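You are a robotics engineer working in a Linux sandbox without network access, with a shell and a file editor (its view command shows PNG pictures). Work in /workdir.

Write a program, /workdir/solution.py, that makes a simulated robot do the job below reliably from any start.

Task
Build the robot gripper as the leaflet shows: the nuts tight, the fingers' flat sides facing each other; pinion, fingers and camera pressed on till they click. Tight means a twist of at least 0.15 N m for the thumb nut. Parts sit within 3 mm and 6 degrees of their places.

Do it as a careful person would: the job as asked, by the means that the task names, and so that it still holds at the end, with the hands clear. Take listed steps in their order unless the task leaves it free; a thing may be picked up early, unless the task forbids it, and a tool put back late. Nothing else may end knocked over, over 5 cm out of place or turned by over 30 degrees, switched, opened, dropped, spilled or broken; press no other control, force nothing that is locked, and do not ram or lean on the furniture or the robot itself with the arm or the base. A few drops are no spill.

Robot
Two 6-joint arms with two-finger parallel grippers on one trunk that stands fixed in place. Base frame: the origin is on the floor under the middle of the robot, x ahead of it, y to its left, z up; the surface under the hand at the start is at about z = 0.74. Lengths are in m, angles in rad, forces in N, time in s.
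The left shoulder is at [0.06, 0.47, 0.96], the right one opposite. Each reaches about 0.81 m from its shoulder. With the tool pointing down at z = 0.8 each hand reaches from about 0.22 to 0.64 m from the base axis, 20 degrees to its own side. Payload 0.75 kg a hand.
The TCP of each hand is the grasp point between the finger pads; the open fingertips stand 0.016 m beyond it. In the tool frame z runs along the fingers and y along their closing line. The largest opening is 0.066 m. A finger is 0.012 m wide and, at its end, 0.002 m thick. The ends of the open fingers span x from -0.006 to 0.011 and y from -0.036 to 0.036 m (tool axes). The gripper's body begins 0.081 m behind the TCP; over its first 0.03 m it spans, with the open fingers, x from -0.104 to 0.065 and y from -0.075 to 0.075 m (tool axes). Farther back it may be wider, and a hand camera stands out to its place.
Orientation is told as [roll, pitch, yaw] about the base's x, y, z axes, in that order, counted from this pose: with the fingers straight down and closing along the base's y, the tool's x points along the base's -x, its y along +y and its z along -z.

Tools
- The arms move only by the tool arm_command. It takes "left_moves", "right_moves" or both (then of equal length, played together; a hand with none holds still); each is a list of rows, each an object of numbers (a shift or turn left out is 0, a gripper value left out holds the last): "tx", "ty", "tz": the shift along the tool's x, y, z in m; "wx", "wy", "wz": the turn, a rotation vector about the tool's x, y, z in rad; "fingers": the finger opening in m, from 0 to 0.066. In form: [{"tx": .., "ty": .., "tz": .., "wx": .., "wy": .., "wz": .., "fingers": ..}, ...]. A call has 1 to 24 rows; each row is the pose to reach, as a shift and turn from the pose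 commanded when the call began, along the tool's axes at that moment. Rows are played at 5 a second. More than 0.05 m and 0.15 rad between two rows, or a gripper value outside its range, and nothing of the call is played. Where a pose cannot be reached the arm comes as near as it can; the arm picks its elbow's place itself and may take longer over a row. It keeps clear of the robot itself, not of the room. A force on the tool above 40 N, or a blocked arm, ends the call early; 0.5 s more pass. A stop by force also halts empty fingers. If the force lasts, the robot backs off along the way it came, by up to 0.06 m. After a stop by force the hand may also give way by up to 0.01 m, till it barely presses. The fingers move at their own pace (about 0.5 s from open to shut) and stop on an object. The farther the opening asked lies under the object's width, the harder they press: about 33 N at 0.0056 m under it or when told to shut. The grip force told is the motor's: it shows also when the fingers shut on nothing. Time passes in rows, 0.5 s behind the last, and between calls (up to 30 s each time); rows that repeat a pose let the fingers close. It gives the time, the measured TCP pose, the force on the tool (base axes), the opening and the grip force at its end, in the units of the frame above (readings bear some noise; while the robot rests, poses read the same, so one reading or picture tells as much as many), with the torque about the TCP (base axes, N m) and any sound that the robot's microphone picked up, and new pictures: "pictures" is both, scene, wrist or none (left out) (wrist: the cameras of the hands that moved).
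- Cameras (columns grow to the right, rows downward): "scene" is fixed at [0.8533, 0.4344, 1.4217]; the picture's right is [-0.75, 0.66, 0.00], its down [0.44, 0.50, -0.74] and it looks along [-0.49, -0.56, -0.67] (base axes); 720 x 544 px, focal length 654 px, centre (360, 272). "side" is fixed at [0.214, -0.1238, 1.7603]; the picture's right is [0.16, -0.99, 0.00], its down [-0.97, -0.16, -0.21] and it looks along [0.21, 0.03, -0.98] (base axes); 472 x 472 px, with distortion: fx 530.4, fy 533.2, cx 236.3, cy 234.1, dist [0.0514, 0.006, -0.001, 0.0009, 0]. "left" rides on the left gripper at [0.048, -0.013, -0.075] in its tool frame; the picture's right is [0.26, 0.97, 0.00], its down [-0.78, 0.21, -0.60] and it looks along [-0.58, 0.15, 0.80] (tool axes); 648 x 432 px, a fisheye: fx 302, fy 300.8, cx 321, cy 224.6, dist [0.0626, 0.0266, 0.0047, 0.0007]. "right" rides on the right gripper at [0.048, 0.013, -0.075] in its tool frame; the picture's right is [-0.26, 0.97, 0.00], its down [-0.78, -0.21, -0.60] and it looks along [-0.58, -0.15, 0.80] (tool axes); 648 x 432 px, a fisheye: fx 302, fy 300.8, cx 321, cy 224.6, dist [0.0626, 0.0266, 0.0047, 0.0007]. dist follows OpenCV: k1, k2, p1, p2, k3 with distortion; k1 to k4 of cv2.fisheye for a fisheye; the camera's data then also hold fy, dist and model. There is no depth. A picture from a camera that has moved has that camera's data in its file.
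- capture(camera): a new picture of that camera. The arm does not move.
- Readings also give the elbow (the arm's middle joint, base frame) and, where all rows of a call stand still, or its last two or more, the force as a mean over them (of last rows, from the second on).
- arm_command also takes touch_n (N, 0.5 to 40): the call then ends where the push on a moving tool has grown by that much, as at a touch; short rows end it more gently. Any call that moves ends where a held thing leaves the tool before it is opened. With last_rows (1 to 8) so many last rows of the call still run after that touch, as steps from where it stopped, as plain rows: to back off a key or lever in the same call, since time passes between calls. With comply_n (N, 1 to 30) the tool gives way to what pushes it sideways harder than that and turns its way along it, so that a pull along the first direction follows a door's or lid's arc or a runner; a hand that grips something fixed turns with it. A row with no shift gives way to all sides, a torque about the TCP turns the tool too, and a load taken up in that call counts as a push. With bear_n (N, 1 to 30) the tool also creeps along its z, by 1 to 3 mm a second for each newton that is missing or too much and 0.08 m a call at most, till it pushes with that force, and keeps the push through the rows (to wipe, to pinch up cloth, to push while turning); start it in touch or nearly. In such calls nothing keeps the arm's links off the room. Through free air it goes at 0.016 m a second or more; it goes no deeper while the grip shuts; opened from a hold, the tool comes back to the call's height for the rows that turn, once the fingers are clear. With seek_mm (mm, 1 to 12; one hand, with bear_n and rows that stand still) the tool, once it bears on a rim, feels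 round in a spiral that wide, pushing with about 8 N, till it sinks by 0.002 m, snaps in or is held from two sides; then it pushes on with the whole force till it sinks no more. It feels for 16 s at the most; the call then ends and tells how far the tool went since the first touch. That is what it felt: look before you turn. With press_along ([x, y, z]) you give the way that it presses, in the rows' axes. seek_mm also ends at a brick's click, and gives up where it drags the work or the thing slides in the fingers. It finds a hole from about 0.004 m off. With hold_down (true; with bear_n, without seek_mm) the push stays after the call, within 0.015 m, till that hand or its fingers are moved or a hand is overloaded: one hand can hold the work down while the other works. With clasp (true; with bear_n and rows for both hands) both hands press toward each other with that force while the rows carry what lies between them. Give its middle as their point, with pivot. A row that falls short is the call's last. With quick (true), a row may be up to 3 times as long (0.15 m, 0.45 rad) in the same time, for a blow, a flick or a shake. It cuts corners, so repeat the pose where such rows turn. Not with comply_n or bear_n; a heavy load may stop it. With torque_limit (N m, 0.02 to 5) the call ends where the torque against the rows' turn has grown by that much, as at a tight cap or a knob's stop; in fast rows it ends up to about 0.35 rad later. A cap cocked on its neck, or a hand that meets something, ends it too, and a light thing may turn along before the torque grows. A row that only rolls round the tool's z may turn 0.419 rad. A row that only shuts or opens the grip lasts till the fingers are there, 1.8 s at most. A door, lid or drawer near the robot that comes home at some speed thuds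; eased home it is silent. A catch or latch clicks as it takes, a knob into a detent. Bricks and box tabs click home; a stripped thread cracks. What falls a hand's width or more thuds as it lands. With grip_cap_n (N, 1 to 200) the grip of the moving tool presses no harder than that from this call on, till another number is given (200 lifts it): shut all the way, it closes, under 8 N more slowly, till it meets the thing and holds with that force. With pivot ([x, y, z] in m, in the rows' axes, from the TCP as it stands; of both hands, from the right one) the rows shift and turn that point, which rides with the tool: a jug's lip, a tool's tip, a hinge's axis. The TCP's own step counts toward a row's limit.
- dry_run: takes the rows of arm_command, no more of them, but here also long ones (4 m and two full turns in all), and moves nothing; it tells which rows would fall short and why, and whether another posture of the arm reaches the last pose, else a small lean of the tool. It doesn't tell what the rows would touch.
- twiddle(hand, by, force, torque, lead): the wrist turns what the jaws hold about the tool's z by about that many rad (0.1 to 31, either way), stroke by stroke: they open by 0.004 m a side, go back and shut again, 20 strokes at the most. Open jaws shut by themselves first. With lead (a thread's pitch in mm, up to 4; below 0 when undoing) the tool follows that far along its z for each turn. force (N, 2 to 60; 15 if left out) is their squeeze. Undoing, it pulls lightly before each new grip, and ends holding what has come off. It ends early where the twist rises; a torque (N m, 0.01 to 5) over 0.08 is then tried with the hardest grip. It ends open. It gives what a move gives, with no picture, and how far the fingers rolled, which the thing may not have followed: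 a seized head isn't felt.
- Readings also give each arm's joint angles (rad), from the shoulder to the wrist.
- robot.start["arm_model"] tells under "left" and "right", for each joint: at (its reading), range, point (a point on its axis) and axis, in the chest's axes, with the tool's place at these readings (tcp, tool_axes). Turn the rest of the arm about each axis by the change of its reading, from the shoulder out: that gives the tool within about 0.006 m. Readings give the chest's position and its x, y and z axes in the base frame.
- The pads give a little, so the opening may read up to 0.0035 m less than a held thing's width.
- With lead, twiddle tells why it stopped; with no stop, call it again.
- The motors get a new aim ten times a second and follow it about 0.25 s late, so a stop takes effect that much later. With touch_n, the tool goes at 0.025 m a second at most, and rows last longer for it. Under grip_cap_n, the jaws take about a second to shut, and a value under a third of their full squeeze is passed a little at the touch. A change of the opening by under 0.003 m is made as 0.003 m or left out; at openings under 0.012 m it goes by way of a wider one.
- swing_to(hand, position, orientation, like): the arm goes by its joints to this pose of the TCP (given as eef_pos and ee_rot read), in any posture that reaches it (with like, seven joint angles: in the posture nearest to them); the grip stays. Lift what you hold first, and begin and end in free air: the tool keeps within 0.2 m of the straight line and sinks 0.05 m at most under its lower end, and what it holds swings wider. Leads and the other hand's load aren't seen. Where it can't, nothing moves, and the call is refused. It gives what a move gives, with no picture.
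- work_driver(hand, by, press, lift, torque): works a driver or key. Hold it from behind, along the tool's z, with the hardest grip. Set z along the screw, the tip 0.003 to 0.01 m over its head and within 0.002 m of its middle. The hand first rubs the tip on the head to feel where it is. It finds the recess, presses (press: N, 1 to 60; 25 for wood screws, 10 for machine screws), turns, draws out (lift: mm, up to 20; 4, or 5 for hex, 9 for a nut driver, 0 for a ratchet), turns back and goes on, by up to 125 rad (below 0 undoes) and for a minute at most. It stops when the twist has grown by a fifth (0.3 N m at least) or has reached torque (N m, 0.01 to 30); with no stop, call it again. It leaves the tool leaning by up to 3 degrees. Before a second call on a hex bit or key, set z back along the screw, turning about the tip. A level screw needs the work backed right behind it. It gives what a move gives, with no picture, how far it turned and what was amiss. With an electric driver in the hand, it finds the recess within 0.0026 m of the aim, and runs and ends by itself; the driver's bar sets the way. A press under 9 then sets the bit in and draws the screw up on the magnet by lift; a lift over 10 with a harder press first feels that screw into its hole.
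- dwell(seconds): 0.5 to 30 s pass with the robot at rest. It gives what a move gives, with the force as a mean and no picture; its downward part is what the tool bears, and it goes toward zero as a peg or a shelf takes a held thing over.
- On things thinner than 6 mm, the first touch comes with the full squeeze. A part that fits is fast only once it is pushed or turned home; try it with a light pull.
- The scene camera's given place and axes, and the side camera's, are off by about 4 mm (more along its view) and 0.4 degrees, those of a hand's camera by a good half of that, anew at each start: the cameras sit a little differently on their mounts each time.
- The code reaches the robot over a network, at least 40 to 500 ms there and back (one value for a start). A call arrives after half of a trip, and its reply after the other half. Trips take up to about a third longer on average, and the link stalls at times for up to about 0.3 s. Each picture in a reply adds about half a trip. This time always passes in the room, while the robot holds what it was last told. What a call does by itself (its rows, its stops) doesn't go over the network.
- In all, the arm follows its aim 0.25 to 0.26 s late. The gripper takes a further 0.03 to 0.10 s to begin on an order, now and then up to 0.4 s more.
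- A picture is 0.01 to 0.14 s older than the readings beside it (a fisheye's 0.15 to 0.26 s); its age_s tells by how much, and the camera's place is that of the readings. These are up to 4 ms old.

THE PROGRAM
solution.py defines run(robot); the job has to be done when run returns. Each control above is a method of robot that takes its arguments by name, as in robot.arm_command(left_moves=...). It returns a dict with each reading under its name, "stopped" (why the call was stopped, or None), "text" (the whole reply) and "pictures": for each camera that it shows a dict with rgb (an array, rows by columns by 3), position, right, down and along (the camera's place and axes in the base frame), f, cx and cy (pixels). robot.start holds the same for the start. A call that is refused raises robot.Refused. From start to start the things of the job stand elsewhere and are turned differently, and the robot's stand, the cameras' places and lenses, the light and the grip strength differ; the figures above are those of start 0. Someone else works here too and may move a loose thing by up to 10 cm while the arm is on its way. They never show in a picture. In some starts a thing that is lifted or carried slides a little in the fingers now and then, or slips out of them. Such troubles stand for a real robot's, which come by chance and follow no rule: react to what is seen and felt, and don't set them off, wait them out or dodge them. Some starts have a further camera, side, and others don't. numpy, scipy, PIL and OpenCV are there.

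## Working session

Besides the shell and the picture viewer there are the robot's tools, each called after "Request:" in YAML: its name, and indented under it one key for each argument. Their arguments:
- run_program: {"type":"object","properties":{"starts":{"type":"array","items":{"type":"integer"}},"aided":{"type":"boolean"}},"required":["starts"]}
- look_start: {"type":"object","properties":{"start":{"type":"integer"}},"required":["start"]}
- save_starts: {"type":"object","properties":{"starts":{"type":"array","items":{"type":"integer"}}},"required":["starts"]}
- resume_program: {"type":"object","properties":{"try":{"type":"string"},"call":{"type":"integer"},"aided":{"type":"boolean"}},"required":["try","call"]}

Start 0 reads:
time_s: 0.0
left_eef_pos: [0.372, 0.1894, 1.0095]
left_ee_rot: [0.01, 0.012, -0.005]
left_ft_force: [0.4, 0.1, 0.1]
left_wrist_torque: [0.01, 0.02, 0.02]
left_opening: 0.066
left_grip_force: 0.2
left_joint angles: [0.733, 0.222, 0.0, 1.45, 0.0, 1.485, 0.728]
left_elbow: [0.1519, 0.387, 1.2399]
right_eef_pos: [0.3922, -0.139, 0.9633]
right_ee_rot: [-0.012, 0.011, 0.003]
right_ft_force: [0.2, -0.4, -0.5]
right_wrist_torque: [0.04, 0.06, 0.04]
right_opening: 0.066
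right_grip_force: 0.1
right_joint angles: [0.784, 0.417, 0.0, 1.311, -0.002, 1.429, 0.78]
right_elbow: [0.185, -0.3461, 1.2098]
chest position: [-0.0, -0.0001, 0.9601]
chest axes: [[1.0, -0.0004, 0.0], [0.0004, 1.0, 0.0], [0.0, 0.0, 1.0]]
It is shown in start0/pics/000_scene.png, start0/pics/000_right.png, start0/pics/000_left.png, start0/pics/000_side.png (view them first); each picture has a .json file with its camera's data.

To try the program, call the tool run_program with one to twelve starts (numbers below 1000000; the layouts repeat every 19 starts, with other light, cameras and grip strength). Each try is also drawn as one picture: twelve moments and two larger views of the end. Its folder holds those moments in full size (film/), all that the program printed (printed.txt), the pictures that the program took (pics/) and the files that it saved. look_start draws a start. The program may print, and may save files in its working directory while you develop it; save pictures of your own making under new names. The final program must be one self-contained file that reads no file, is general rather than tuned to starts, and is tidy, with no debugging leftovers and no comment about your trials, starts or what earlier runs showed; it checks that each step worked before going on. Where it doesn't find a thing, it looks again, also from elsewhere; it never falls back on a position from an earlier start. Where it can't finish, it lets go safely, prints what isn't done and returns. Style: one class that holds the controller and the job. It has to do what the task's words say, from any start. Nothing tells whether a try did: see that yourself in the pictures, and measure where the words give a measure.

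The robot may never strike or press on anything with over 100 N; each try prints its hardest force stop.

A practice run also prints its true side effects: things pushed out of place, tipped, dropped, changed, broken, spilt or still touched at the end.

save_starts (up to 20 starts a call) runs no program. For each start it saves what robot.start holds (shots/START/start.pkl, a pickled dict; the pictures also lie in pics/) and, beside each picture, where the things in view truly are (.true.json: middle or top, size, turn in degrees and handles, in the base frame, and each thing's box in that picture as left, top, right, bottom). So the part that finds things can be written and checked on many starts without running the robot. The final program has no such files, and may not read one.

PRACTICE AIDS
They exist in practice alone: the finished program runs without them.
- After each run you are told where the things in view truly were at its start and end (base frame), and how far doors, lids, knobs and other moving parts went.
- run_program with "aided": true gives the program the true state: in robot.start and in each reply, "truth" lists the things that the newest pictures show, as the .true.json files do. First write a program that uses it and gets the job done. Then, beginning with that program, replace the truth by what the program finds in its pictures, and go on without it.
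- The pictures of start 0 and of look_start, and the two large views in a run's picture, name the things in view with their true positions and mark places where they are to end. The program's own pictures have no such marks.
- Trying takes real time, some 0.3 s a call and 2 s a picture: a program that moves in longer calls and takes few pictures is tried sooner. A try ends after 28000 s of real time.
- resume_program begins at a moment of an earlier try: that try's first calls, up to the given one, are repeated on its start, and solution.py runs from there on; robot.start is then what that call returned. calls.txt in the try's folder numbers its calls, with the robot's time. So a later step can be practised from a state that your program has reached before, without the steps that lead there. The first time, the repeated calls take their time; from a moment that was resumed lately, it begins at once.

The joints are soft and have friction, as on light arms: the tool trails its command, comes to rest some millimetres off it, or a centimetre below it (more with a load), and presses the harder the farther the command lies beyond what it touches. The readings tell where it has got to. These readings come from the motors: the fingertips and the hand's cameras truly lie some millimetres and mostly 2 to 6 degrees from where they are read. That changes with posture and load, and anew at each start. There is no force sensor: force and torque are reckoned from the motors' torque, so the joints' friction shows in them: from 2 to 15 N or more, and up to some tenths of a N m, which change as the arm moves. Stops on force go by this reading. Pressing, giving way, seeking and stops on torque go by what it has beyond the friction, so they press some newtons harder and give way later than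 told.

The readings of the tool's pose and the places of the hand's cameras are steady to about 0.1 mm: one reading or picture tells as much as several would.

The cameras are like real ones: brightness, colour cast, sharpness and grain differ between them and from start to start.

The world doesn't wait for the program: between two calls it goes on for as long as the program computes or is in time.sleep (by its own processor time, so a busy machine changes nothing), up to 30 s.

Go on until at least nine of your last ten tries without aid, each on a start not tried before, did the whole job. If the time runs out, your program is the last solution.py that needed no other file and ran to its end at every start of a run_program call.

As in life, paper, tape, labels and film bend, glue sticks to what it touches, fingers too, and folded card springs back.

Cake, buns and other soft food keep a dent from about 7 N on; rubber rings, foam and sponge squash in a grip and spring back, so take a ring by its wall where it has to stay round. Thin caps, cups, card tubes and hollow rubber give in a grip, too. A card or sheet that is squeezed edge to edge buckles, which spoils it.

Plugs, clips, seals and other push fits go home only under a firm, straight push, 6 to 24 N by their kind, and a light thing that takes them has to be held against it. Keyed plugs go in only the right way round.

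```bash
cd /workdir; ls -laR . | head -60; cat start0/pics/*.json; nproc; free -g; python3 -V
```

```text
.:
total 16
drwxr-xr-x  4 agent agent 4096 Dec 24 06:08 .
drwxr-xr-x 22 root  root  4096 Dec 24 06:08 ..
drwxr-xr-x  2 agent agent 4096 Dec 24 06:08 pics
drwxr-xr-x  3 agent agent 4096 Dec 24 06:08 start0

./pics:
total 8
drwxr-xr-x 2 agent agent 4096 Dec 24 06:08 .
drwxr-xr-x 4 agent agent 4096 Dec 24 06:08 ..

./start0:
total 12
drwxr-xr-x 3 agent agent 4096 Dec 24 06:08 .
drwxr-xr-x 4 agent agent 4096 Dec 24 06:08 ..
drwxr-xr-x 2 agent agent 4096 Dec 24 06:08 pics

./start0/pics:
total 1728
drwxr-xr-x 2 agent agent   4096 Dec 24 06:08 .
drwxr-xr-x 3 agent agent   4096 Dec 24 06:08 ..
-rw-r--r-- 1 agent agent    271 Jan  1  1970 000_left.json
-rw-r--r-- 1 agent agent 363291 Jan  1  1970 000_left.png
-rw-r--r-- 1 agent agent    274 Jan  1  1970 000_right.json
-rw-r--r-- 1 agent agent 466159 Jan  1  1970 000_right.png
-rw-r--r-- 1 agent agent    195 Jan  1  1970 000_scene.json
-rw-r--r-- 1 agent agent 595786 Jan  1  1970 000_scene.png
-rw-r--r-- 1 agent agent    273 Jan  1  1970 000_side.json
-rw-r--r-- 1 agent agent 314705 Jan  1  1970 000_side.png
{"position": [0.3248, 0.177, 1.0847], "right": [-0.2529, 0.9674, 0.0129], "down": [0.7828, 0.1967, 0.5905], "along": [0.5686, 0.1594, -0.807], "f": 302.0, "cx": 321.0, "cy": 224.6, "fy": 300.8, "dist": [0.0626, 0.0266, 0.0047, 0.0007], "model": "fisheye", "age_s": 0.169}{"position": [0.3457, -0.1259, 1.0379], "right": [0.251, 0.9679, -0.0146], "down": [0.7825, -0.194, 0.5916], "along": [0.5698, -0.1599, -0.8061], "f": 302.0, "cx": 321.0, "cy": 224.6, "fy": 300.8, "dist": [0.0626, 0.0266, 0.0047, 0.0007], "model": "fisheye", "age_s": 0.226}{"position": [0.8533, 0.4344, 1.4217], "right": [-0.7488, 0.6628, 0.0], "down": [0.4426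, 0.5, -0.7443], "along": [-0.4934, -0.5573, -0.6678], "f": 653.9, "cx": 360.0, "cy": 272.0, "age_s": 0.051}{"position": [0.214, -0.1238, 1.7603], "right": [0.1593, -0.9872, 0.0], "down": [-0.9656, -0.1558, -0.2084], "along": [0.2057, 0.0332, -0.978], "f": 530.4, "cx": 236.3, "cy": 234.1, "fy": 533.2, "dist": [0.0514, 0.006, -0.001, 0.0009, 0], "model": "radial", "age_s": 0.033}2
               total        used        free      shared  buff/cache   available
Mem:               3           0           3           0           0           3
Swap:              0           0           0
Python 3.13.15
```

View /workdir/start0/pics/000_scene.png

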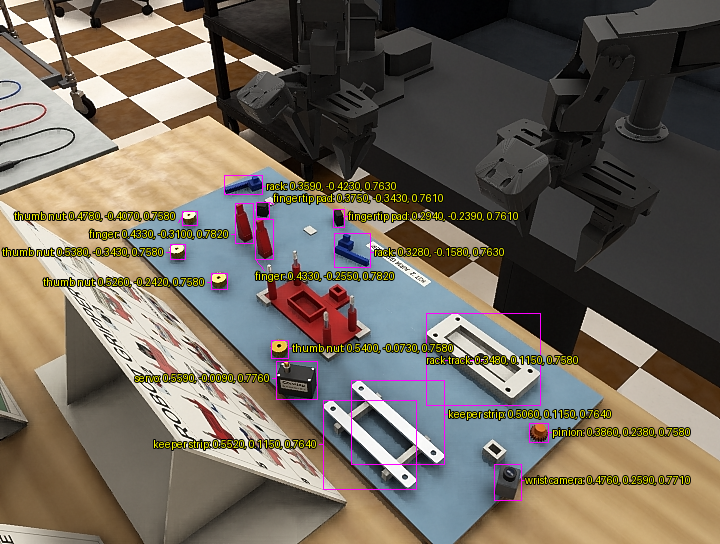

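View /workdir/start0/pics/000_right.png

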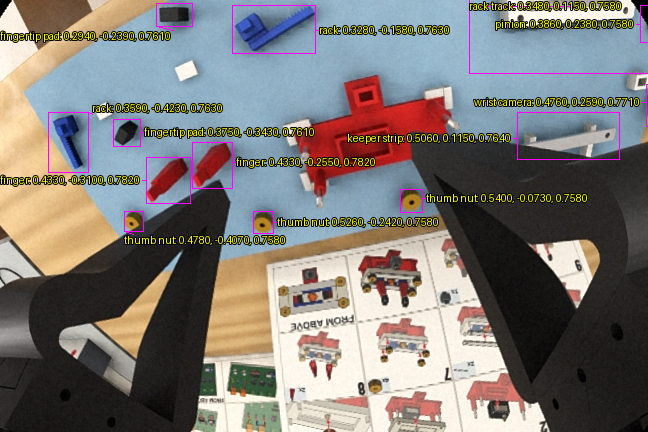

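View /workdir/start0/pics/000_left.png

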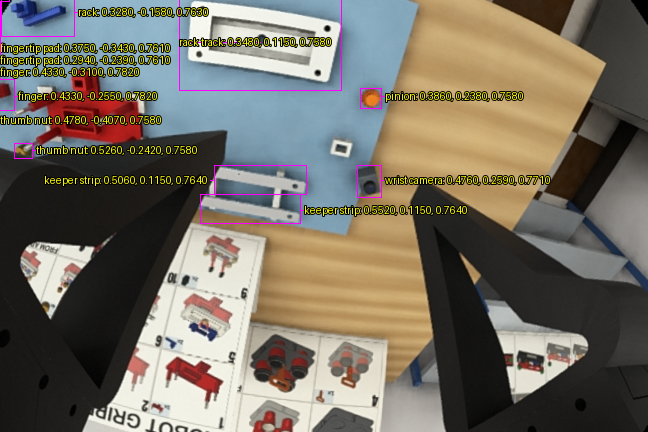

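View /workdir/start0/pics/000_side.png

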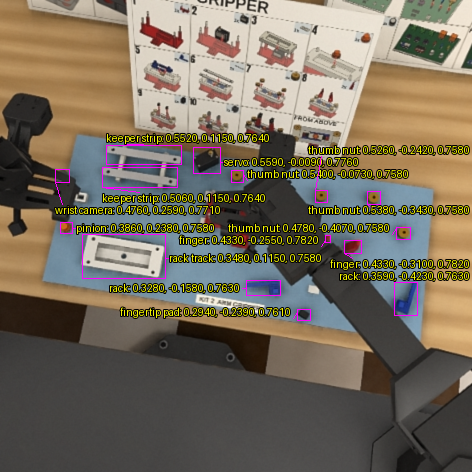

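Request:
save_starts:
  starts: [0,1,2,3,4,5,6,7,8,9,10,11,12,13,14,15,16,17,18]

```text
shots/0: start.pkl, pics/000_scene.true.json, pics/000_right.true.json, pics/000_left.true.json, pics/000_side.true.json
shots/1: start.pkl, pics/000_scene.true.json, pics/000_right.true.json, pics/000_left.true.json, pics/000_side.true.json
shots/2: start.pkl, pics/000_scene.true.json, pics/000_right.true.json, pics/000_left.true.json, pics/000_side.true.json
shots/3: start.pkl, pics/000_scene.true.json, pics/000_right.true.json, pics/000_left.true.json, pics/000_side.true.json
shots/4: start.pkl, pics/000_scene.true.json, pics/000_right.true.json, pics/000_left.true.json, pics/000_side.true.json
shots/5: start.pkl, pics/000_scene.true.json, pics/000_right.true.json, pics/000_left.true.json, pics/000_side.true.json
shots/6: start.pkl, pics/000_scene.true.json, pics/000_right.true.json, pics/000_left.true.json, pics/000_side.true.json
shots/7: start.pkl, pics/000_scene.true.json, pics/000_right.true.json, pics/000_left.true.json, pics/000_side.true.json
shots/8: start.pkl, pics/000_scene.true.json, pics/000_right.true.json, pics/000_left.true.json, pics/000_side.true.json
shots/9: start.pkl, pics/000_scene.true.json, pics/000_right.true.json, pics/000_left.true.json, pics/000_side.true.json
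shots/10: start.pkl, pics/000_scene.true.json, pics/000_right.true.json, pics/000_left.true.json, pics/000_side.true.json
shots/11: start.pkl, pics/000_scene.true.json, pics/000_right.true.json, pics/000_left.true.json, pics/000_side.true.json
shots/12: start.pkl, pics/000_scene.true.json, pics/000_right.true.json, pics/000_left.true.json, pics/000_side.true.json
shots/13: start.pkl, pics/000_scene.true.json, pics/000_right.true.json, pics/000_left.true.json, pics/000_side.true.json
shots/14: start.pkl, pics/000_scene.true.json, pics/000_right.true.json, pics/000_left.true.json, pics/000_side.true.json
shots/15: start.pkl, pics/000_scene.true.json, pics/000_right.true.json, pics/000_left.true.json, pics/000_side.true.json
shots/16: start.pkl, pics/000_scene.true.json, pics/000_right.true.json, pics/000_left.true.json, pics/000_side.true.json
shots/17: start.pkl, pics/000_scene.true.json, pics/000_right.true.json, pics/000_left.true.json, pics/000_side.true.json
shots/18: start.pkl, pics/000_scene.true.json, pics/000_right.true.json, pics/000_left.true.json, pics/000_side.true.json
```

```bash
cd /workdir; ls shots/0 shots/0/pics; cat shots/0/pics/000_scene.true.json; echo; python3 -c "
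import pickle
d=pickle.load(open('shots/0/start.pkl','rb'))
for k,v in d.items():
    if k=='pictures':
        for c,p in v.items(): print(c,{a:(b.shape if hasattr(b,'shape') and a=='rgb' else b) for a,b in p.items()})
    else: print(k,repr(v)[:2500])
"; pip list 2>/dev/null
```

```text
shots/0:
pics
start.pkl

shots/0/pics:
000_left.json
000_left.png
000_left.true.json
000_right.json
000_right.png
000_right.true.json
000_scene.json
000_scene.png
000_scene.true.json
000_side.json
000_side.png
000_side.true.json
{"time_s": 0.0, "things": [{"name": "servo", "centre": [0.559, -0.009, 0.776], "size": [0.045, 0.024, 0.052], "yaw": 127.0, "tilt": 0, "foot_top_z": [0.75, 0.801], "box": [276, 361, 317, 399]}, {"name": "rack track", "centre": [0.348, 0.115, 0.758], "size": [0.148, 0.06, 0.016], "yaw": -90.0, "tilt": 0, "foot_top_z": [0.75, 0.765], "box": [426, 313, 540, 405]}, {"name": "rack", "centre": [0.328, -0.158, 0.763], "size": [0.062, 0.025, 0.029], "yaw": 104.0, "tilt": 11, "foot_top_z": [0.747, 0.78], "box": [334, 233, 370, 267]}, {"name": "keeper strip", "centre": [0.506, 0.115, 0.764], "size": [0.148, 0.015, 0.004], "yaw": -90.0, "tilt": 0, "foot_top_z": [0.762, 0.766], "box": [351, 380, 444, 464]}, {"name": "fingertip pad", "centre": [0.375, -0.343, 0.761], "size": [0.012, 0.018, 0.022], "yaw": -147.0, "tilt": 0, "foot_top_z": [0.75, 0.772], "box": [256, 202, 269, 218]}, {"name": "rack", "centre": [0.359, -0.423, 0.763], "size": [0.062, 0.025, 0.029], "yaw": -11.0, "tilt": 11, "foot_top_z": [0.747, 0.78], "box": [224, 175, 262, 194]}, {"name": "keeper strip", "centre": [0.552, 0.115, 0.764], "size": [0.148, 0.015, 0.004], "yaw": -90.0, "tilt": 0, "foot_top_z": [0.762, 0.766], "box": [323, 400, 416, 489]}, {"name": "fingertip pad", "centre": [0.294, -0.239, 0.761],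 "size": [0.012, 0.018, 0.022], "yaw": -22.0, "tilt": 0, "foot_top_z": [0.75, 0.772], "box": [333, 209, 344, 227]}, {"name": "pinion", "centre": [0.386, 0.238, 0.758], "size": [0.018, 0.018, 0.016], "yaw": 90.0, "tilt": 0, "foot_top_z": [0.75, 0.766], "box": [529, 423, 548, 442]}, {"name": "finger", "centre": [0.433, -0.255, 0.782], "size": [0.018, 0.016, 0.065], "yaw": -90.0, "tilt": 0, "foot_top_z": [0.75, 0.815], "box": [255, 219, 273, 259]}, {"name": "finger", "centre": [0.433, -0.31, 0.782], "size": [0.018, 0.016, 0.065], "yaw": -90.0, "tilt": 0, "foot_top_z": [0.75, 0.815], "box": [235, 203, 253, 243]}, {"name": "thumb nut", "centre": [0.538, -0.343, 0.758], "size": [0.022, 0.022, 0.016], "yaw": -116.0, "tilt": 0, "foot_top_z": [0.75, 0.766], "box": [170, 244, 185, 259]}, {"name": "thumb nut", "centre": [0.54, -0.073, 0.758], "size": [0.022, 0.022, 0.016], "yaw": -53.0, "tilt": 0, "foot_top_z": [0.75, 0.766], "box": [271, 340, 288, 358]}, {"name": "thumb nut", "centre": [0.478, -0.407, 0.758], "size": [0.022, 0.022, 0.016], "yaw": 142.0, "tilt": 0, "foot_top_z": [0.75, 0.766], "box": [182, 211, 197, 225]}, {"name": "thumb nut", "centre": [0.526, -0.242, 0.758], "size": [0.022, 0.022, 0.016], "yaw": -81.0, "tilt": 0, "foot_top_z": [0.75, 0.766], "box": [211, 273, 227, 289]}, {"name": "wrist camera", "centre": [0.476, 0.259, 0.771], "size": [0.026, 0.022, 0.043], "yaw": 28.0, "tilt": 0, "foot_top_z": [0.75, 0.793], "box": [494, 464, 521, 500]}]}
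stopped None
text 'time_s: 0.0\nleft_eef_pos: [0.372, 0.1894, 1.0095]\nleft_ee_rot: [0.01, 0.012, -0.005]\nleft_ft_force: [0.4, 0.1, 0.1]\nleft_wrist_torque: [0.01, 0.02, 0.02]\nleft_opening: 0.066\nleft_grip_force: 0.2\nleft_joint angles: [0.733, 0.222, 0.0, 1.45, 0.0, 1.485, 0.728]\nleft_elbow: [0.1519, 0.387, 1.2399]\nright_eef_pos: [0.3922, -0.139, 0.9633]\nright_ee_rot: [-0.012, 0.011, 0.003]\nright_ft_force: [0.2, -0.4, -0.5]\nright_wrist_torque: [0.04, 0.06, 0.04]\nright_opening: 0.066\nright_grip_force: 0.1\nright_joint angles: [0.784, 0.417, 0.0, 1.311, -0.002, 1.429, 0.78]\nright_elbow: [0.185, -0.3461, 1.2098]\nchest position: [-0.0, -0.0001, 0.9601]\nchest axes: [[1.0, -0.0004, 0.0], [0.0004, 1.0, 0.0], [0.0, 0.0, 1.0]]'
time_s 0.0
left_eef_pos [0.372, 0.1894, 1.0095]
left_ee_rot [0.01, 0.012, -0.005]
left_ft_force [0.4, 0.1, 0.1]
left_wrist_torque [0.01, 0.02, 0.02]
left_opening 0.066
left_grip_force 0.2
left_joint angles [0.733, 0.222, 0.0, 1.45, 0.0, 1.485, 0.728]
left_elbow [0.1519, 0.387, 1.2399]
right_eef_pos [0.3922, -0.139, 0.9633]
right_ee_rot [-0.012, 0.011, 0.003]
right_ft_force [0.2, -0.4, -0.5]
right_wrist_torque [0.04, 0.06, 0.04]
right_opening 0.066
right_grip_force 0.1
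right_joint angles [0.784, 0.417, 0.0, 1.311, -0.002, 1.429, 0.78]
right_elbow [0.185, -0.3461, 1.2098]
chest position [-0.0, -0.0001, 0.9601]
chest axes [[1.0, -0.0004, 0.0], [0.0004, 1.0, 0.0], [0.0, 0.0, 1.0]]
scene {'position': array([0.8533, 0.4344, 1.4217]), 'right': array([-0.7488,  0.6628,  0.    ]), 'down': array([ 0.4426,  0.5   , -0.7443]), 'along': array([-0.4934, -0.5573, -0.6678]), 'f': 653.9, 'cx': 360.0, 'cy': 272.0, 'age_s': 0.051, 'rgb': (544, 720, 3)}
right {'position': array([ 0.3457, -0.1259,  1.0379]), 'right': array([ 0.251 ,  0.9679, -0.0146]), 'down': array([ 0.7825, -0.194 ,  0.5916]), 'along': array([ 0.5698, -0.1599, -0.8061]), 'f': 302.0, 'cx': 321.0, 'cy': 224.6, 'fy': 300.8, 'dist': array([0.0626, 0.0266, 0.0047, 0.0007]), 'model': 'fisheye', 'age_s': 0.226, 'rgb': (432, 648, 3)}
left {'position': array([0.3248, 0.177 , 1.0847]), 'right': array([-0.2529,  0.9674,  0.0129]), 'down': array([0.7828, 0.1967, 0.5905]), 'along': array([ 0.5686,  0.1594, -0.807 ]), 'f': 302.0, 'cx': 321.0, 'cy': 224.6, 'fy': 300.8, 'dist': array([0.0626, 0.0266, 0.0047, 0.0007]), 'model': 'fisheye', 'age_s': 0.169, 'rgb': (432, 648, 3)}
side {'position': array([ 0.214 , -0.1238,  1.7603]), 'right': array([ 0.1593, -0.9872,  0.    ]), 'down': array([-0.9656, -0.1558, -0.2084]), 'along': array([ 0.2057,  0.0332, -0.978 ]), 'f': 530.4, 'cx': 236.3, 'cy': 234.1, 'fy': 533.2, 'dist': array([ 0.0514,  0.006 , -0.001 ,  0.0009,  0.    ]), 'model': 'radial', 'age_s': 0.033, 'rgb': (472, 472, 3)}
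arm_model {'left': {'at': [0.73234, 0.22166, 0.0, 1.45054, 0.0, 1.48562, 0.72745], 'range': [[-3.05433, 3.05433], [-1.81514, 1.22173], [0.0, 0.0], [0.03491, 3.10669], [-3.05433, 3.05433], [-1.8326, 2.19911], [-3.05433, 3.05433]], 'point': [[0.06, 0.47, -0.048], [0.06, 0.47, 0.0], [0.06, 0.47, 0.0], [0.1523, 0.387, 0.2796], [0.3002, 0.254, 0.2593], [0.3742, 0.1875, 0.2492], [0.3729, 0.1886, 0.1444]], 'axis': [[0.0, 0.0, -1.0], [0.6686, 0.7436, 0.0], [0.0, 0.0, 0.0], [0.6686, 0.7436, 0.0], [-0.7398, 0.6651, 0.1013], [0.6686, 0.7436, 0.0], [0.0122, -0.0109, 0.9999]], 'slides': [False, False, False, False, False, False, False], 'tcp': [0.3719, 0.1897, 0.0494], 'tool_axes': [[-0.9999, 0.004, 0.0114], [0.0041, 0.9999, 0.0109], [-0.0114, 0.0109, -0.9999]]}, 'right': {'at': [0.78435, 0.41748, 0.0, 1.31127, -0.00087, 1.42942, 0.77946], 'range': [[-3.05433, 3.05433], [-1.81514, 1.22173], [0.0, 0.0], [0.03491, 3.10669], [-3.05433, 3.05433], [-1.8326, 2.19911], [-3.05433, 3.05433]], 'point': [[0.06, -0.47, -0.0481], [0.06, -0.47, 0.0], [0.06, -0.47, 0.0], [0.1846, -0.3456, 0.2501], [0.3245, -0.2061, 0.2186], [0.3944, -0.1364, 0.2029], [0.3932, -0.1377, 0.0981]], 'axis': [[0.0, 0.0, 1.0], [-0.7063, 0.7079, 0.0], [0.0, 0.0, 0.0], [-0.7063, 0.7079, 0.0], [0.6991, 0.6975, -0.1574], [-0.7064, 0.7078, -0.0009], [-0.0111, -0.0124, -0.9999]], 'slides': [False, False, False, False, False, False, False], 'tcp': [0.3922, -0.1389, 0.0032], 'tool_axes': [[-0.9999, -0.0041, 0.0104], [-0.0042, 0.9999, -0.0124], [-0.0103, -0.0124, -0.9999]]}}
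```

```bash
cd /workdir; python3 -c "
import numpy,scipy,cv2,PIL;print(numpy.__version__,scipy.__version__,cv2.__version__,PIL.__version__)"; python3 -m pip list 2>/dev/null | head -40; which gcc g++ cc; mkdir -p tmp; python3 -c "
import pickle,cv2,numpy as np
ims=[]
for s in range(19):
    d=pickle.load(open(f'shots/{s}/start.pkl','rb'))
    p=d['pictures']
    print(s,list(p), [ (p[c]['rgb'].shape[:2],round(p[c]['f'])) for c in p], p['scene']['position'], p['side']['position'] if 'side' in p else None)
    ims.append(cv2.resize(p['scene']['rgb'][:,:,::-1],(480,363),interpolation=cv2.INTER_AREA))
ims.append(ims[0]*0)
for k in range(2):
    sub=ims[k*12:(k+1)*12]
    cv2.imwrite(f'tmp/m{k}.png',np.vstack([np.hstack(sub[i:i+4]) for i in range(0,len(sub),4)]))
"
```

```text
2.3.5 1.16.1 4.12.0 12.3.0
0 ['scene', 'right', 'left', 'side'] [((544, 720), 654), ((432, 648), 302), ((432, 648), 302), ((472, 472), 530)] [0.8533 0.4344 1.4217] [ 0.214  -0.1238  1.7603]
1 ['scene', 'right', 'left', 'side'] [((544, 720), 656), ((432, 648), 302), ((432, 648), 302), ((472, 472), 512)] [ 0.2011 -0.7196  1.3896] [ 0.5294 -0.2047  1.7723]
2 ['scene', 'right', 'left', 'side'] [((544, 720), 606), ((432, 648), 302), ((432, 648), 302), ((472, 472), 624)] [ 0.0995 -0.737   1.3998] [ 0.5704 -0.0942  2.1099]
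3 ['scene', 'right', 'left', 'side'] [((544, 720), 680), ((432, 648), 302), ((432, 648), 302), ((472, 472), 542)] [0.8612 0.1724 1.6098] [ 0.2273 -0.1306  1.7656]
4 ['scene', 'right', 'left', 'side'] [((544, 720), 593), ((432, 648), 302), ((432, 648), 302), ((472, 472), 489)] [ 0.6649 -0.4743  1.4476] [0.1849 0.3553 1.757 ]
5 ['scene', 'right', 'left', 'side'] [((544, 720), 654), ((432, 648), 302), ((432, 648), 302), ((472, 472), 510)] [ 0.1347 -0.759   1.4243] [0.6857 0.0293 1.7508]
6 ['scene', 'right', 'left', 'side'] [((544, 720), 656), ((432, 648), 302), ((432, 648), 302), ((472, 472), 404)] [ 0.9528 -0.5434  1.4951] [0.0341 0.3919 1.5261]
7 ['scene', 'right', 'left', 'side'] [((544, 720), 709), ((432, 648), 302), ((432, 648), 302), ((472, 472), 502)] [-0.1873  0.3724  1.3582] [ 0.5803 -0.2241  1.751 ]
8 ['scene', 'right', 'left', 'side'] [((544, 720), 648), ((432, 648), 302), ((432, 648), 302), ((472, 472), 454)] [ 0.2912 -0.8262  1.4338] [ 0.0953 -0.229   1.784 ]
9 ['scene', 'right', 'left', 'side'] [((544, 720), 685), ((432, 648), 302), ((432, 648), 302), ((472, 472), 471)] [-0.1239  0.4348  1.4258] [ 0.4906 -0.0488  1.7773]
10 ['scene', 'right', 'left', 'side'] [((544, 720), 647), ((432, 648), 302), ((432, 648), 302), ((472, 472), 511)] [0.8766 0.2944 1.6597] [0.1918 0.3731 1.7571]
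11 ['scene', 'right', 'left', 'side'] [((544, 720), 626), ((432, 648), 302), ((432, 648), 302), ((472, 472), 500)] [ 0.7416 -0.5575  1.4396] [0.1675 0.9876 1.0983]
12 ['scene', 'right', 'left', 'side'] [((544, 720), 635), ((432, 648), 302), ((432, 648), 302), ((472, 472), 558)] [ 0.1707 -0.7275  1.4554] [ 0.1385 -0.0942  1.8074]
13 ['scene', 'right', 'left', 'side'] [((544, 720), 627), ((432, 648), 302), ((432, 648), 302), ((472, 472), 564)] [ 0.6137 -0.5547  1.6095] [0.0434 0.011  1.7153]
14 ['scene', 'right', 'left', 'side'] [((544, 720), 686), ((432, 648), 302), ((432, 648), 302), ((472, 472), 500)] [0.892  0.2813 1.6277] [ 0.1335 -0.1619  1.7796]
15 ['scene', 'right', 'left', 'side'] [((544, 720), 592), ((432, 648), 302), ((432, 648), 302), ((472, 472), 510)] [ 0.1902 -0.6293  1.515 ] [0.6161 0.0644 1.753 ]
16 ['scene', 'right', 'left', 'side'] [((544, 720), 655), ((432, 648), 302), ((432, 648), 302), ((472, 472), 624)] [ 0.2066 -0.9615  1.3635] [ 0.8411 -0.1963  2.0641]
17 ['scene', 'right', 'left', 'side'] [((544, 720), 634), ((432, 648), 302), ((432, 648), 302), ((472, 472), 495)] [0.8611 0.4092 1.5167] [0.1918 0.4773 1.6543]
18 ['scene', 'right', 'left', 'side'] [((544, 720), 738), ((432, 648), 302), ((432, 648), 302), ((472, 472), 471)] [ 0.9122 -0.009   1.64  ] [-0.0373  0.3748  1.64  ]which: no gcc in (/usr/local/sbin:/usr/local/bin:/usr/sbin:/usr/bin:/sbin:/bin)
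which: no g++ in (/usr/local/sbin:/usr/local/bin:/usr/sbin:/usr/bin:/sbin:/bin)
which: no cc in (/usr/local/sbin:/usr/local/bin:/usr/sbin:/usr/bin:/sbin:/bin)
```

View /workdir/tmp/m0.png

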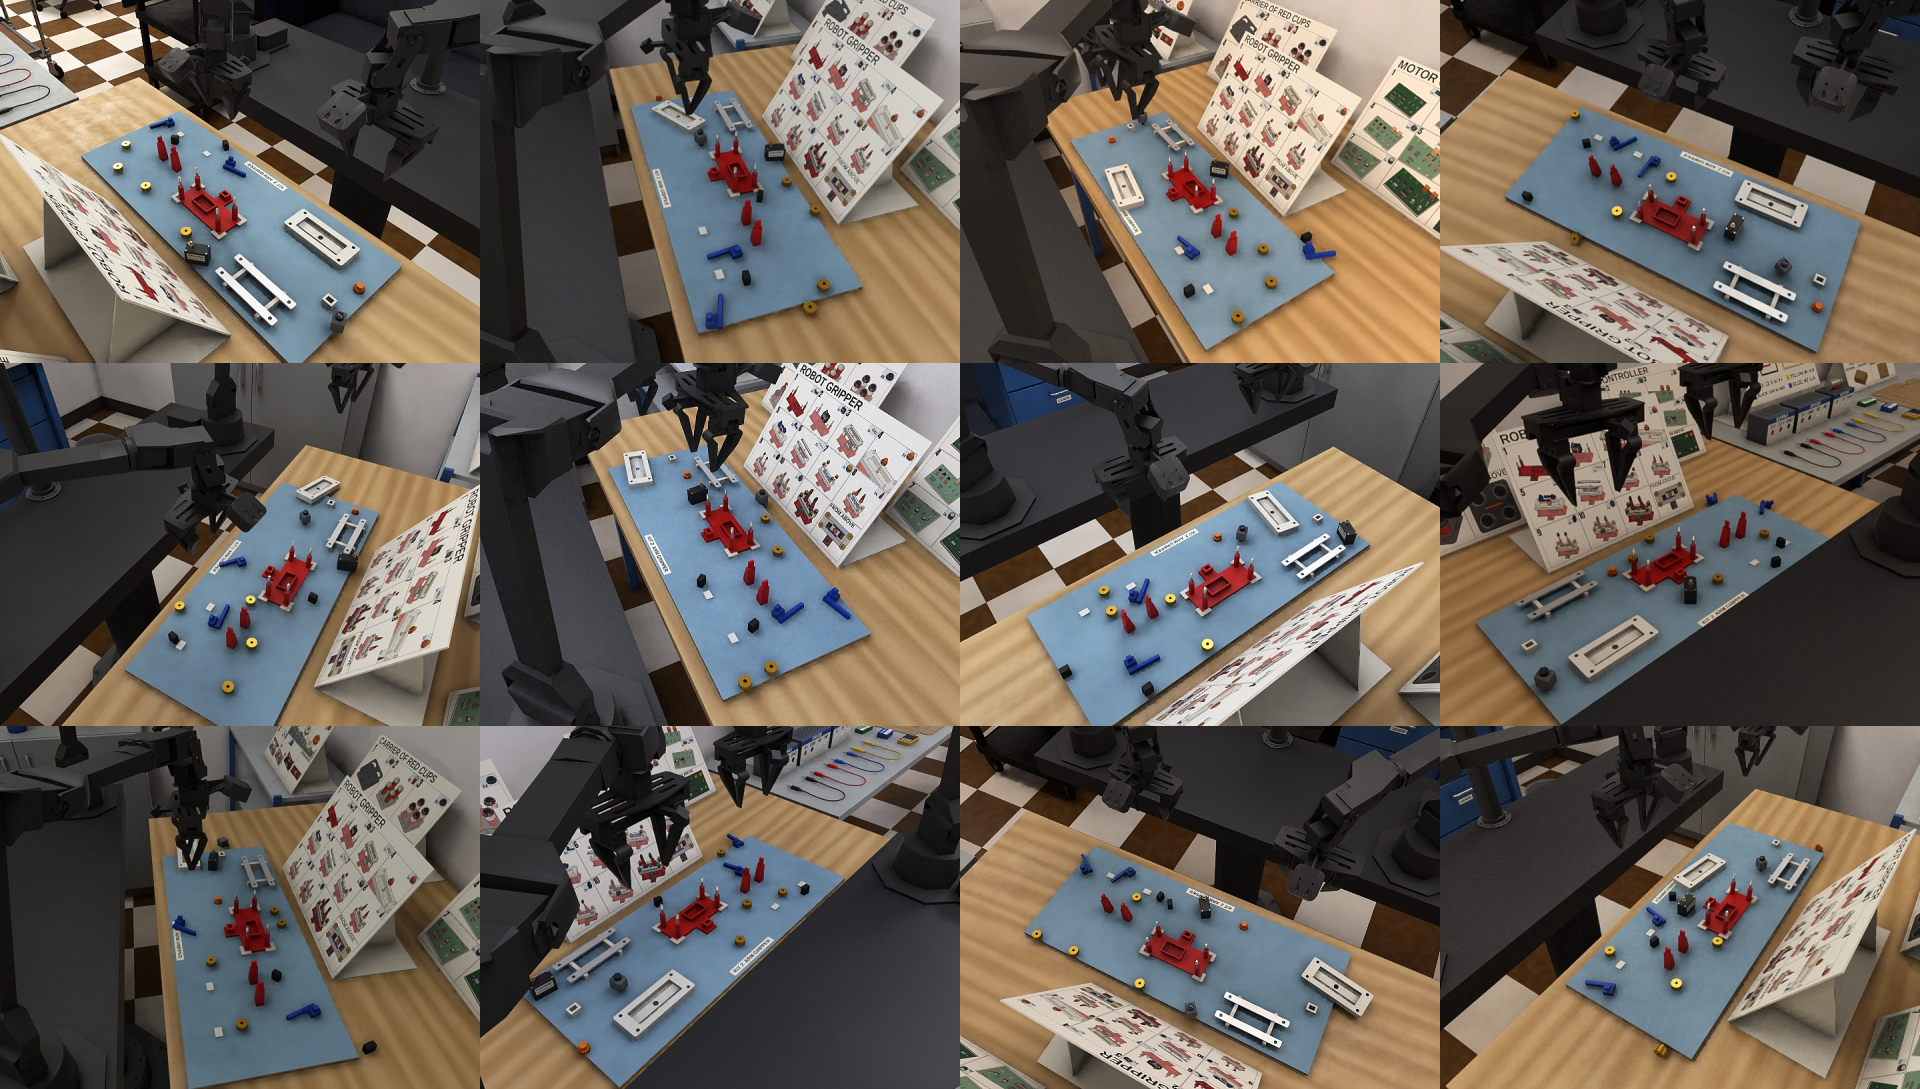

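```bash
cd /workdir; python3 -c "
import json,glob,collections
allt=collections.defaultdict(list)
for s in range(19):
    seen=[]
    for f in glob.glob(f'shots/{s}/pics/*.true.json'):
        for t in json.load(open(f))['things']:
            k=(t['name'],tuple(t['centre']))
            if k not in seen:
                seen.append(k); allt[t['name']].append((s,t['centre'],t['yaw'],t['tilt'],t['size']))
    print(s,len(seen),end='; ')
print()
for n,l in allt.items():
    print(n,set(tuple(x[4]) for x in l), set(x[3] for x in l), set(x[1][2] for x in l))
    print('  ',' '.join(f'{s}:({c[0]*1000:.0f},{c[1]*1000:.0f},{y:.0f})' for s,c,y,t,z in l))
"
```

```text
0 16; 1 16; 2 16; 3 16; 4 16; 5 16; 6 16; 7 16; 8 16; 9 16; 10 16; 11 16; 12 16; 13 16; 14 16; 15 16; 16 16; 17 16; 18 16; 
servo {(0.045, 0.024, 0.052)} {0} {0.776}
   0:(559,-9,127) 1:(569,23,-12) 2:(552,-90,-47) 3:(423,75,177) 4:(566,211,-162) 5:(444,32,-175) 6:(579,176,-25) 7:(310,-126,-43) 8:(418,178,-108) 9:(481,228,-98) 10:(378,52,35) 11:(373,54,89) 12:(320,38,-15) 13:(352,-91,10) 14:(573,-148,-58) 15:(313,135,119) 16:(386,23,28) 17:(331,-31,92) 18:(353,354,156)
rack track {(0.148, 0.06, 0.016)} {0, 7} {0.758, 0.757}
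   0:(348,115,-90) 1:(390,254,120) 2:(325,-13,81) 3:(330,123,-90) 4:(390,471,75) 5:(348,213,-101) 6:(413,98,-12) 7:(298,65,-90) 8:(353,242,87) 9:(298,115,-90) 10:(426,402,-102) 11:(331,192,-100) 12:(376,191,-49) 13:(349,191,-47) 14:(360,315,97) 15:(336,289,-69) 16:(383,98,-171) 17:(317,270,81) 18:(349,180,-112)
rack {(0.062, 0.025, 0.029)} {34, 42, 11, 44, 23, 90} {0.763, 0.757, 0.754, 0.752}
   0:(328,-158,104) 0:(359,-423,-11) 1:(366,-229,-174) 1:(313,-333,71) 2:(355,-255,104) 2:(585,-407,-22) 3:(326,-254,150) 3:(367,-158,-1) 4:(373,-65,100) 4:(324,80,-128) 5:(562,-385,-75) 5:(465,-352,14) 6:(415,-296,131) 6:(559,-379,84) 7:(418,-506,125) 7:(559,-446,-46) 8:(316,-68,-39) 8:(508,-361,-163) 9:(540,-400,-8) 9:(454,-297,11) 10:(384,-179,-19) 10:(397,-297,-123) 11:(321,-12,166) 11:(347,-235,-156) 12:(531,18,60) 12:(298,-93,89) 13:(322,-188,4) 13:(401,-214,163) 14:(335,-46,-36) 14:(566,-386,-170) 15:(320,7,-126) 15:(348,-95,-43) 16:(524,-389,37) 16:(593,-522,-74) 17:(404,-261,30) 17:(364,-332,-170) 18:(560,-224,153) 18:(313,-365,108)
keeper strip {(0.148, 0.015, 0.004)} {0} {0.764}
   0:(506,115,-90) 0:(552,115,-90) 1:(506,215,-90) 1:(552,215,-90) 2:(506,115,-90) 2:(552,115,-90) 3:(506,165,-90) 3:(552,165,-90) 4:(506,315,-90) 4:(552,315,-90) 5:(506,115,-90) 5:(552,115,-90) 6:(556,65,-90) 6:(602,65,-90) 7:(456,65,-90) 7:(502,65,-90) 8:(506,115,-90) 8:(552,115,-90) 9:(456,115,-90) 9:(502,115,-90) 10:(556,265,-90) 10:(602,265,-90) 11:(506,315,-90) 11:(552,315,-90) 12:(506,215,-90) 12:(552,215,-90) 13:(506,115,-90) 13:(552,115,-90) 14:(506,215,-90) 14:(552,215,-90) 15:(506,215,-90) 15:(552,215,-90) 16:(506,65,-90) 16:(552,65,-90) 17:(506,215,-90) 17:(552,215,-90) 18:(506,215,-90) 18:(552,215,-90)
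fingertip pad {(0.012, 0.018, 0.022)} {0, 90} {0.761, 0.749, 0.746}
   0:(375,-343,-147) 0:(294,-239,-22) 1:(484,-101,-32) 1:(385,-290,174) 2:(309,-353,-86) 2:(594,-362,86) 3:(376,-324,41) 3:(558,-357,-171) 4:(533,75,82) 4:(324,-160,-101) 5:(344,-221,-52) 5:(387,-360,-72) 6:(615,-402,-179) 6:(496,-502,178) 7:(258,-329,156) 7:(295,-396,-94) 8:(482,-258,41) 8:(604,-446,103) 9:(501,-85,163) 9:(271,-341,-10) 10:(405,-30,-58) 10:(397,-62,84) 11:(324,69,119) 11:(372,-77,166) 12:(307,-347,13) 12:(472,-111,-56) 13:(394,-399,37) 13:(304,-313,4) 14:(391,-182,-173) 14:(291,-337,63) 15:(291,-290,-47) 15:(391,-221,-2) 16:(549,-144,-135) 16:(535,-238,-113) 17:(483,-300,6) 17:(596,-23,108) 18:(370,-31,-169) 18:(444,-280,59)
pinion {(0.018, 0.018, 0.016)} {0, 102} {0.758, 0.748}
   0:(386,238,90) 1:(362,382,-176) 2:(377,191,111) 3:(500,284,6) 4:(520,422,-47) 5:(457,133,-112) 6:(396,-65,19) 7:(471,-58,-67) 8:(404,16,-102) 9:(323,255,-167) 10:(376,157,-113) 11:(558,479,-78) 12:(600,104,124) 13:(455,128,25) 14:(479,343,80) 15:(476,341,102) 16:(408,-27,-131) 17:(309,19,-149) 18:(603,114,59)
finger {(0.018, 0.016, 0.065)} {0} {0.782}
   0:(433,-255,-90) 0:(433,-310,-90) 1:(433,-155,-90) 1:(433,-210,-90) 2:(433,-255,-90) 2:(433,-310,-90) 3:(433,-205,-90) 3:(433,-260,-90) 4:(433,-55,-90) 4:(433,-110,-90) 5:(433,-255,-90) 5:(433,-310,-90) 6:(483,-305,-90) 6:(483,-360,-90) 7:(383,-305,-90) 7:(383,-360,-90) 8:(433,-255,-90) 8:(433,-310,-90) 9:(383,-255,-90) 9:(383,-310,-90) 10:(483,-105,-90) 10:(483,-160,-90) 11:(433,-55,-90) 11:(433,-110,-90) 12:(433,-155,-90) 12:(433,-210,-90) 13:(433,-255,-90) 13:(433,-310,-90) 14:(433,-155,-90) 14:(433,-210,-90) 15:(433,-155,-90) 15:(433,-210,-90) 16:(433,-305,-90) 16:(433,-360,-90) 17:(433,-155,-90) 17:(433,-210,-90) 18:(433,-155,-90) 18:(433,-210,-90)
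thumb nut {(0.022, 0.022, 0.016)} {0, 43, 51, 180, 90} {0.758, 0.748, 0.751, 0.75}
   0:(538,-343,-116) 0:(540,-73,-53) 0:(478,-407,142) 0:(526,-242,-81) 1:(468,-373,99) 1:(576,-174,-94) 1:(557,-75,-79) 1:(507,-344,103) 2:(497,-229,-56) 2:(450,-418,49) 2:(488,-346,152) 2:(354,-444,-118) 3:(314,-399,-112) 3:(501,-162,-11) 3:(369,-101,-106) 3:(588,-210,119) 4:(416,0,85) 4:(476,-197,18) 4:(470,-94,-18) 4:(289,-90,172) 5:(525,-213,46) 5:(554,-109,-105) 5:(373,-448,-84) 5:(321,-453,-81) 6:(611,-265,76) 6:(377,-357,143) 6:(432,-370,18) 6:(480,-259,56) 7:(344,-399,-9) 7:(508,-191,-15) 7:(475,-116,40) 7:(303,-197,-84) 8:(356,-192,46) 8:(532,-55,-99) 8:(536,-104,51) 8:(388,-361,80) 9:(281,-108,-57) 9:(522,-331,19) 9:(343,-211,-151) 9:(306,-299,-55) 10:(618,12,161) 10:(426,-113,-83) 10:(618,-166,-13) 10:(622,-269,139) 11:(489,-4,-155) 11:(523,-275,3) 11:(307,-151,-161) 11:(474,-147,-164) 12:(460,-337,35) 12:(548,-229,-22) 12:(383,-123,-115) 12:(620,-337,36) 13:(474,-374,-23) 13:(528,-179,170) 13:(605,-121,73) 13:(393,-456,-168) 14:(574,59,-115) 14:(539,-75,-59) 14:(419,-254,115) 14:(473,-343,109) 15:(470,-170,102) 15:(565,-184,-147) 15:(557,-79,-128) 15:(426,-357,45) 16:(481,-285,-23) 16:(349,-144,9) 16:(295,-294,103) 16:(391,-521,115) 17:(551,46,120) 17:(490,-238,-124) 17:(331,-278,-71) 17:(549,-375,175) 18:(311,-294,-112) 18:(373,-319,147) 18:(371,51,30) 18:(364,-108,-71)
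wrist camera {(0.026, 0.022, 0.043)} {0, 90} {0.771, 0.761, 0.751}
   0:(476,259,28) 1:(416,124,-71) 2:(491,229,-134) 3:(461,197,-116) 4:(413,311,138) 5:(583,-39,-86) 6:(433,-22,124) 7:(306,191,28) 8:(466,301,32) 9:(375,134,13) 10:(622,142,-139) 11:(458,293,-42) 12:(531,322,163) 13:(566,-76,-137) 14:(304,78,44) 15:(363,140,-56) 16:(495,-49,5) 17:(388,193,138) 18:(423,291,42)
```

Request:
look_start:
  start: 1

```text
time_s: 0.0
left_eef_pos: [0.2593, 0.1287, 1.09]
left_ee_rot: [0.012, 0.007, -0.003]
left_ft_force: [-0.3, -0.2, -0.2]
left_wrist_torque: [0.03, 0.01, 0.01]
left_opening: 0.0659
left_grip_force: 0.0
left_joint angles: [1.042, 0.14, 0.0, 1.293, 0.002, 1.723, 1.038]
left_elbow: [0.111, 0.383, 1.2489]
right_eef_pos: [0.3344, -0.1115, 1.0333]
right_ee_rot: [-0.01, 0.01, 0.005]
right_ft_force: [-0.6, -0.8, -0.9]
right_wrist_torque: [0.01, -0.04, 0.01]
right_opening: 0.0659
right_grip_force: 0.0
right_joint angles: [0.916, 0.333, 0.0, 1.206, 0.002, 1.616, 0.911]
right_elbow: [0.1539, -0.3469, 1.224]
chest position: [0.0, 0.0, 0.9601]
chest axes: [[1.0, -0.0004, 0.0], [0.0004, 1.0, 0.0], [0.0, 0.0, 1.0]]
pictures: runs/002_start1/pics/000_scene.png, runs/002_start1/pics/000_right.png, runs/002_start1/pics/000_left.png, runs/002_start1/pics/000_side.png
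```

View /workdir/runs/002_start1/pics/000_scene.png

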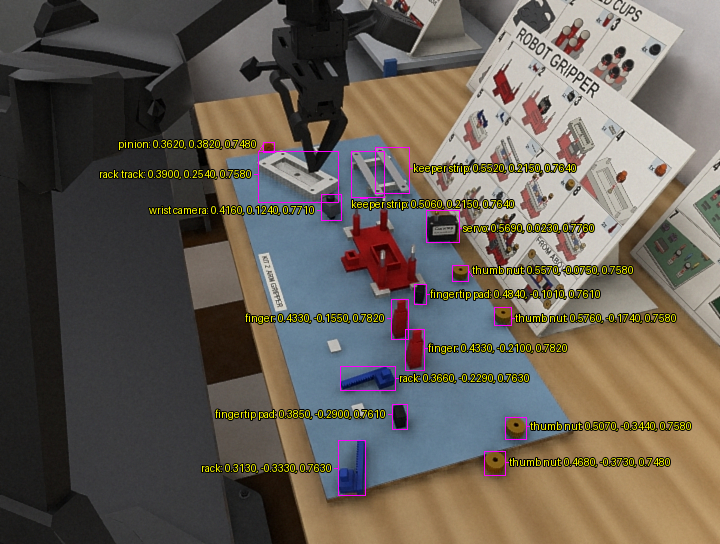

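```bash
cd /workdir; python3 -c "
import json,glob,collections
for s in range(19):
    seen=[]
    for f in glob.glob(f'shots/{s}/pics/*.true.json'):
        for t in json.load(open(f))['things']:
            k=(t['name'],tuple(t['centre']))
            if k not in seen:
                seen.append(k)
                if (t['tilt'] not in (0,) and not (t['name']=='rack' and t['tilt']==11)) or t['foot_top_z'][0]<0.746: print(s,t['name'],t['centre'],t['yaw'],t['tilt'],t['foot_top_z'])
"
```

```text
1 pinion [0.362, 0.382, 0.748] -176.0 102 [0.735, 0.761]
1 thumb nut [0.468, -0.373, 0.748] 99.0 0 [0.74, 0.756]
2 fingertip pad [0.594, -0.362, 0.749] 86.0 90 [0.74, 0.758]
3 thumb nut [0.588, -0.21, 0.751] 119.0 51 [0.734, 0.768]
4 rack track [0.39, 0.471, 0.757] 75.0 7 [0.74, 0.773]
5 wrist camera [0.583, -0.039, 0.761] -86.0 0 [0.74, 0.783]
7 rack [0.418, -0.506, 0.757] 125.0 44 [0.737, 0.776]
7 rack [0.559, -0.446, 0.754] -46.0 34 [0.73, 0.778]
8 fingertip pad [0.604, -0.446, 0.749] 103.0 90 [0.74, 0.758]
8 wrist camera [0.466, 0.301, 0.751] 32.0 90 [0.74, 0.762]
11 pinion [0.558, 0.479, 0.748] -78.0 102 [0.735, 0.761]
11 thumb nut [0.523, -0.275, 0.75] 3.0 90 [0.736, 0.765]
12 pinion [0.6, 0.104, 0.748] 124.0 102 [0.735, 0.761]
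12 thumb nut [0.62, -0.337, 0.748] 36.0 180 [0.74, 0.756]
13 thumb nut [0.605, -0.121, 0.748] 73.0 180 [0.74, 0.756]
14 rack [0.566, -0.386, 0.752] -170.0 90 [0.74, 0.765]
16 rack [0.593, -0.522, 0.754] -74.0 42 [0.728, 0.779]
16 thumb nut [0.391, -0.521, 0.75] 115.0 43 [0.735, 0.765]
17 fingertip pad [0.596, -0.023, 0.746] 108.0 90 [0.74, 0.752]
17 thumb nut [0.549, -0.375, 0.75] 175.0 90 [0.736, 0.765]
18 rack [0.313, -0.365, 0.763] 108.0 23 [0.737, 0.789]
18 pinion [0.603, 0.114, 0.748] 59.0 102 [0.735, 0.761]
```

```bash
cd /workdir; cat > solution.py <<'EOF'
import numpy as np, os, time, pickle, sys
from scipy.spatial.transform import Rotation as Rot
R0=np.diag([-1.,1,-1])
def rpy(r): return Rot.from_euler('xyz',r).as_matrix()@R0
class A:
    def __init__(s,robot):
        s.r=robot; s.last=robot.start
        s.cmd={h:(np.array(robot.start[h+'_eef_pos']),rpy(robot.start[h+'_ee_rot'])) for h in('left','right')}
    def go(s,h,p,R,step=0.04,pictures=None,fingers=None,**kw):
        p=np.array(p,float)
        while True:
            p0,Ra=s.cmd[h]
            d=Ra.T@(p-p0); w=Rot.from_matrix(Ra.T@R).as_rotvec()
            n=max(1,int(np.ceil(max(np.linalg.norm(d)/step,np.linalg.norm(w)/0.13))))
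            m=min(n,22)
            rows=[dict(zip(('tx','ty','tz','wx','wy','wz'),map(float,np.r_[d,w]*i/n))) for i in range(1,m+1)]
            if fingers is not None: rows[0]['fingers']=fingers
            if m==n: rows.append(rows[-1])
            a={h+'_moves':rows}; a.update(kw)
            if pictures and m==n: a['pictures']=pictures
            s.last=s.r.arm_command(**a)
            s.cmd[h]=(p0+Ra@d*m/n, Ra@Rot.from_rotvec(w*m/n).as_matrix())
            if m==n or s.last['stopped']: break
        print(h,'cmd',p.round(4),Rot.from_matrix(R@R0).as_euler('xyz').round(3),'got',s.last[h+'_eef_pos'],s.last[h+'_ee_rot'],s.last['stopped'],s.last[h+'_ft_force'],s.last['time_s'])
        return s.last
def run(robot):
    print(os.getcwd(), os.path.exists('/workdir/shots'), os.cpu_count())
    a=A(robot)
    a.go('left',[0.35,0.35,1.0],rpy([0,0,0]))
    r=a.go('right',[0.52,-0.14,0.98],rpy([0,-0.4,0]),pictures='both')
    print(r['text'])
    for z,x in((0.96,0.62),(0.89,0.58),(0.84,0.56)):
        for y in (-0.2,-0.12,-0.04,0.04):
            a.go('right',[x,y,z],rpy([0,-0.4,0]))
            robot.capture(camera='right')
    r=robot.capture(camera='right'); print(r.keys(), r['text'])
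EOF
```

```text
(no output)
```

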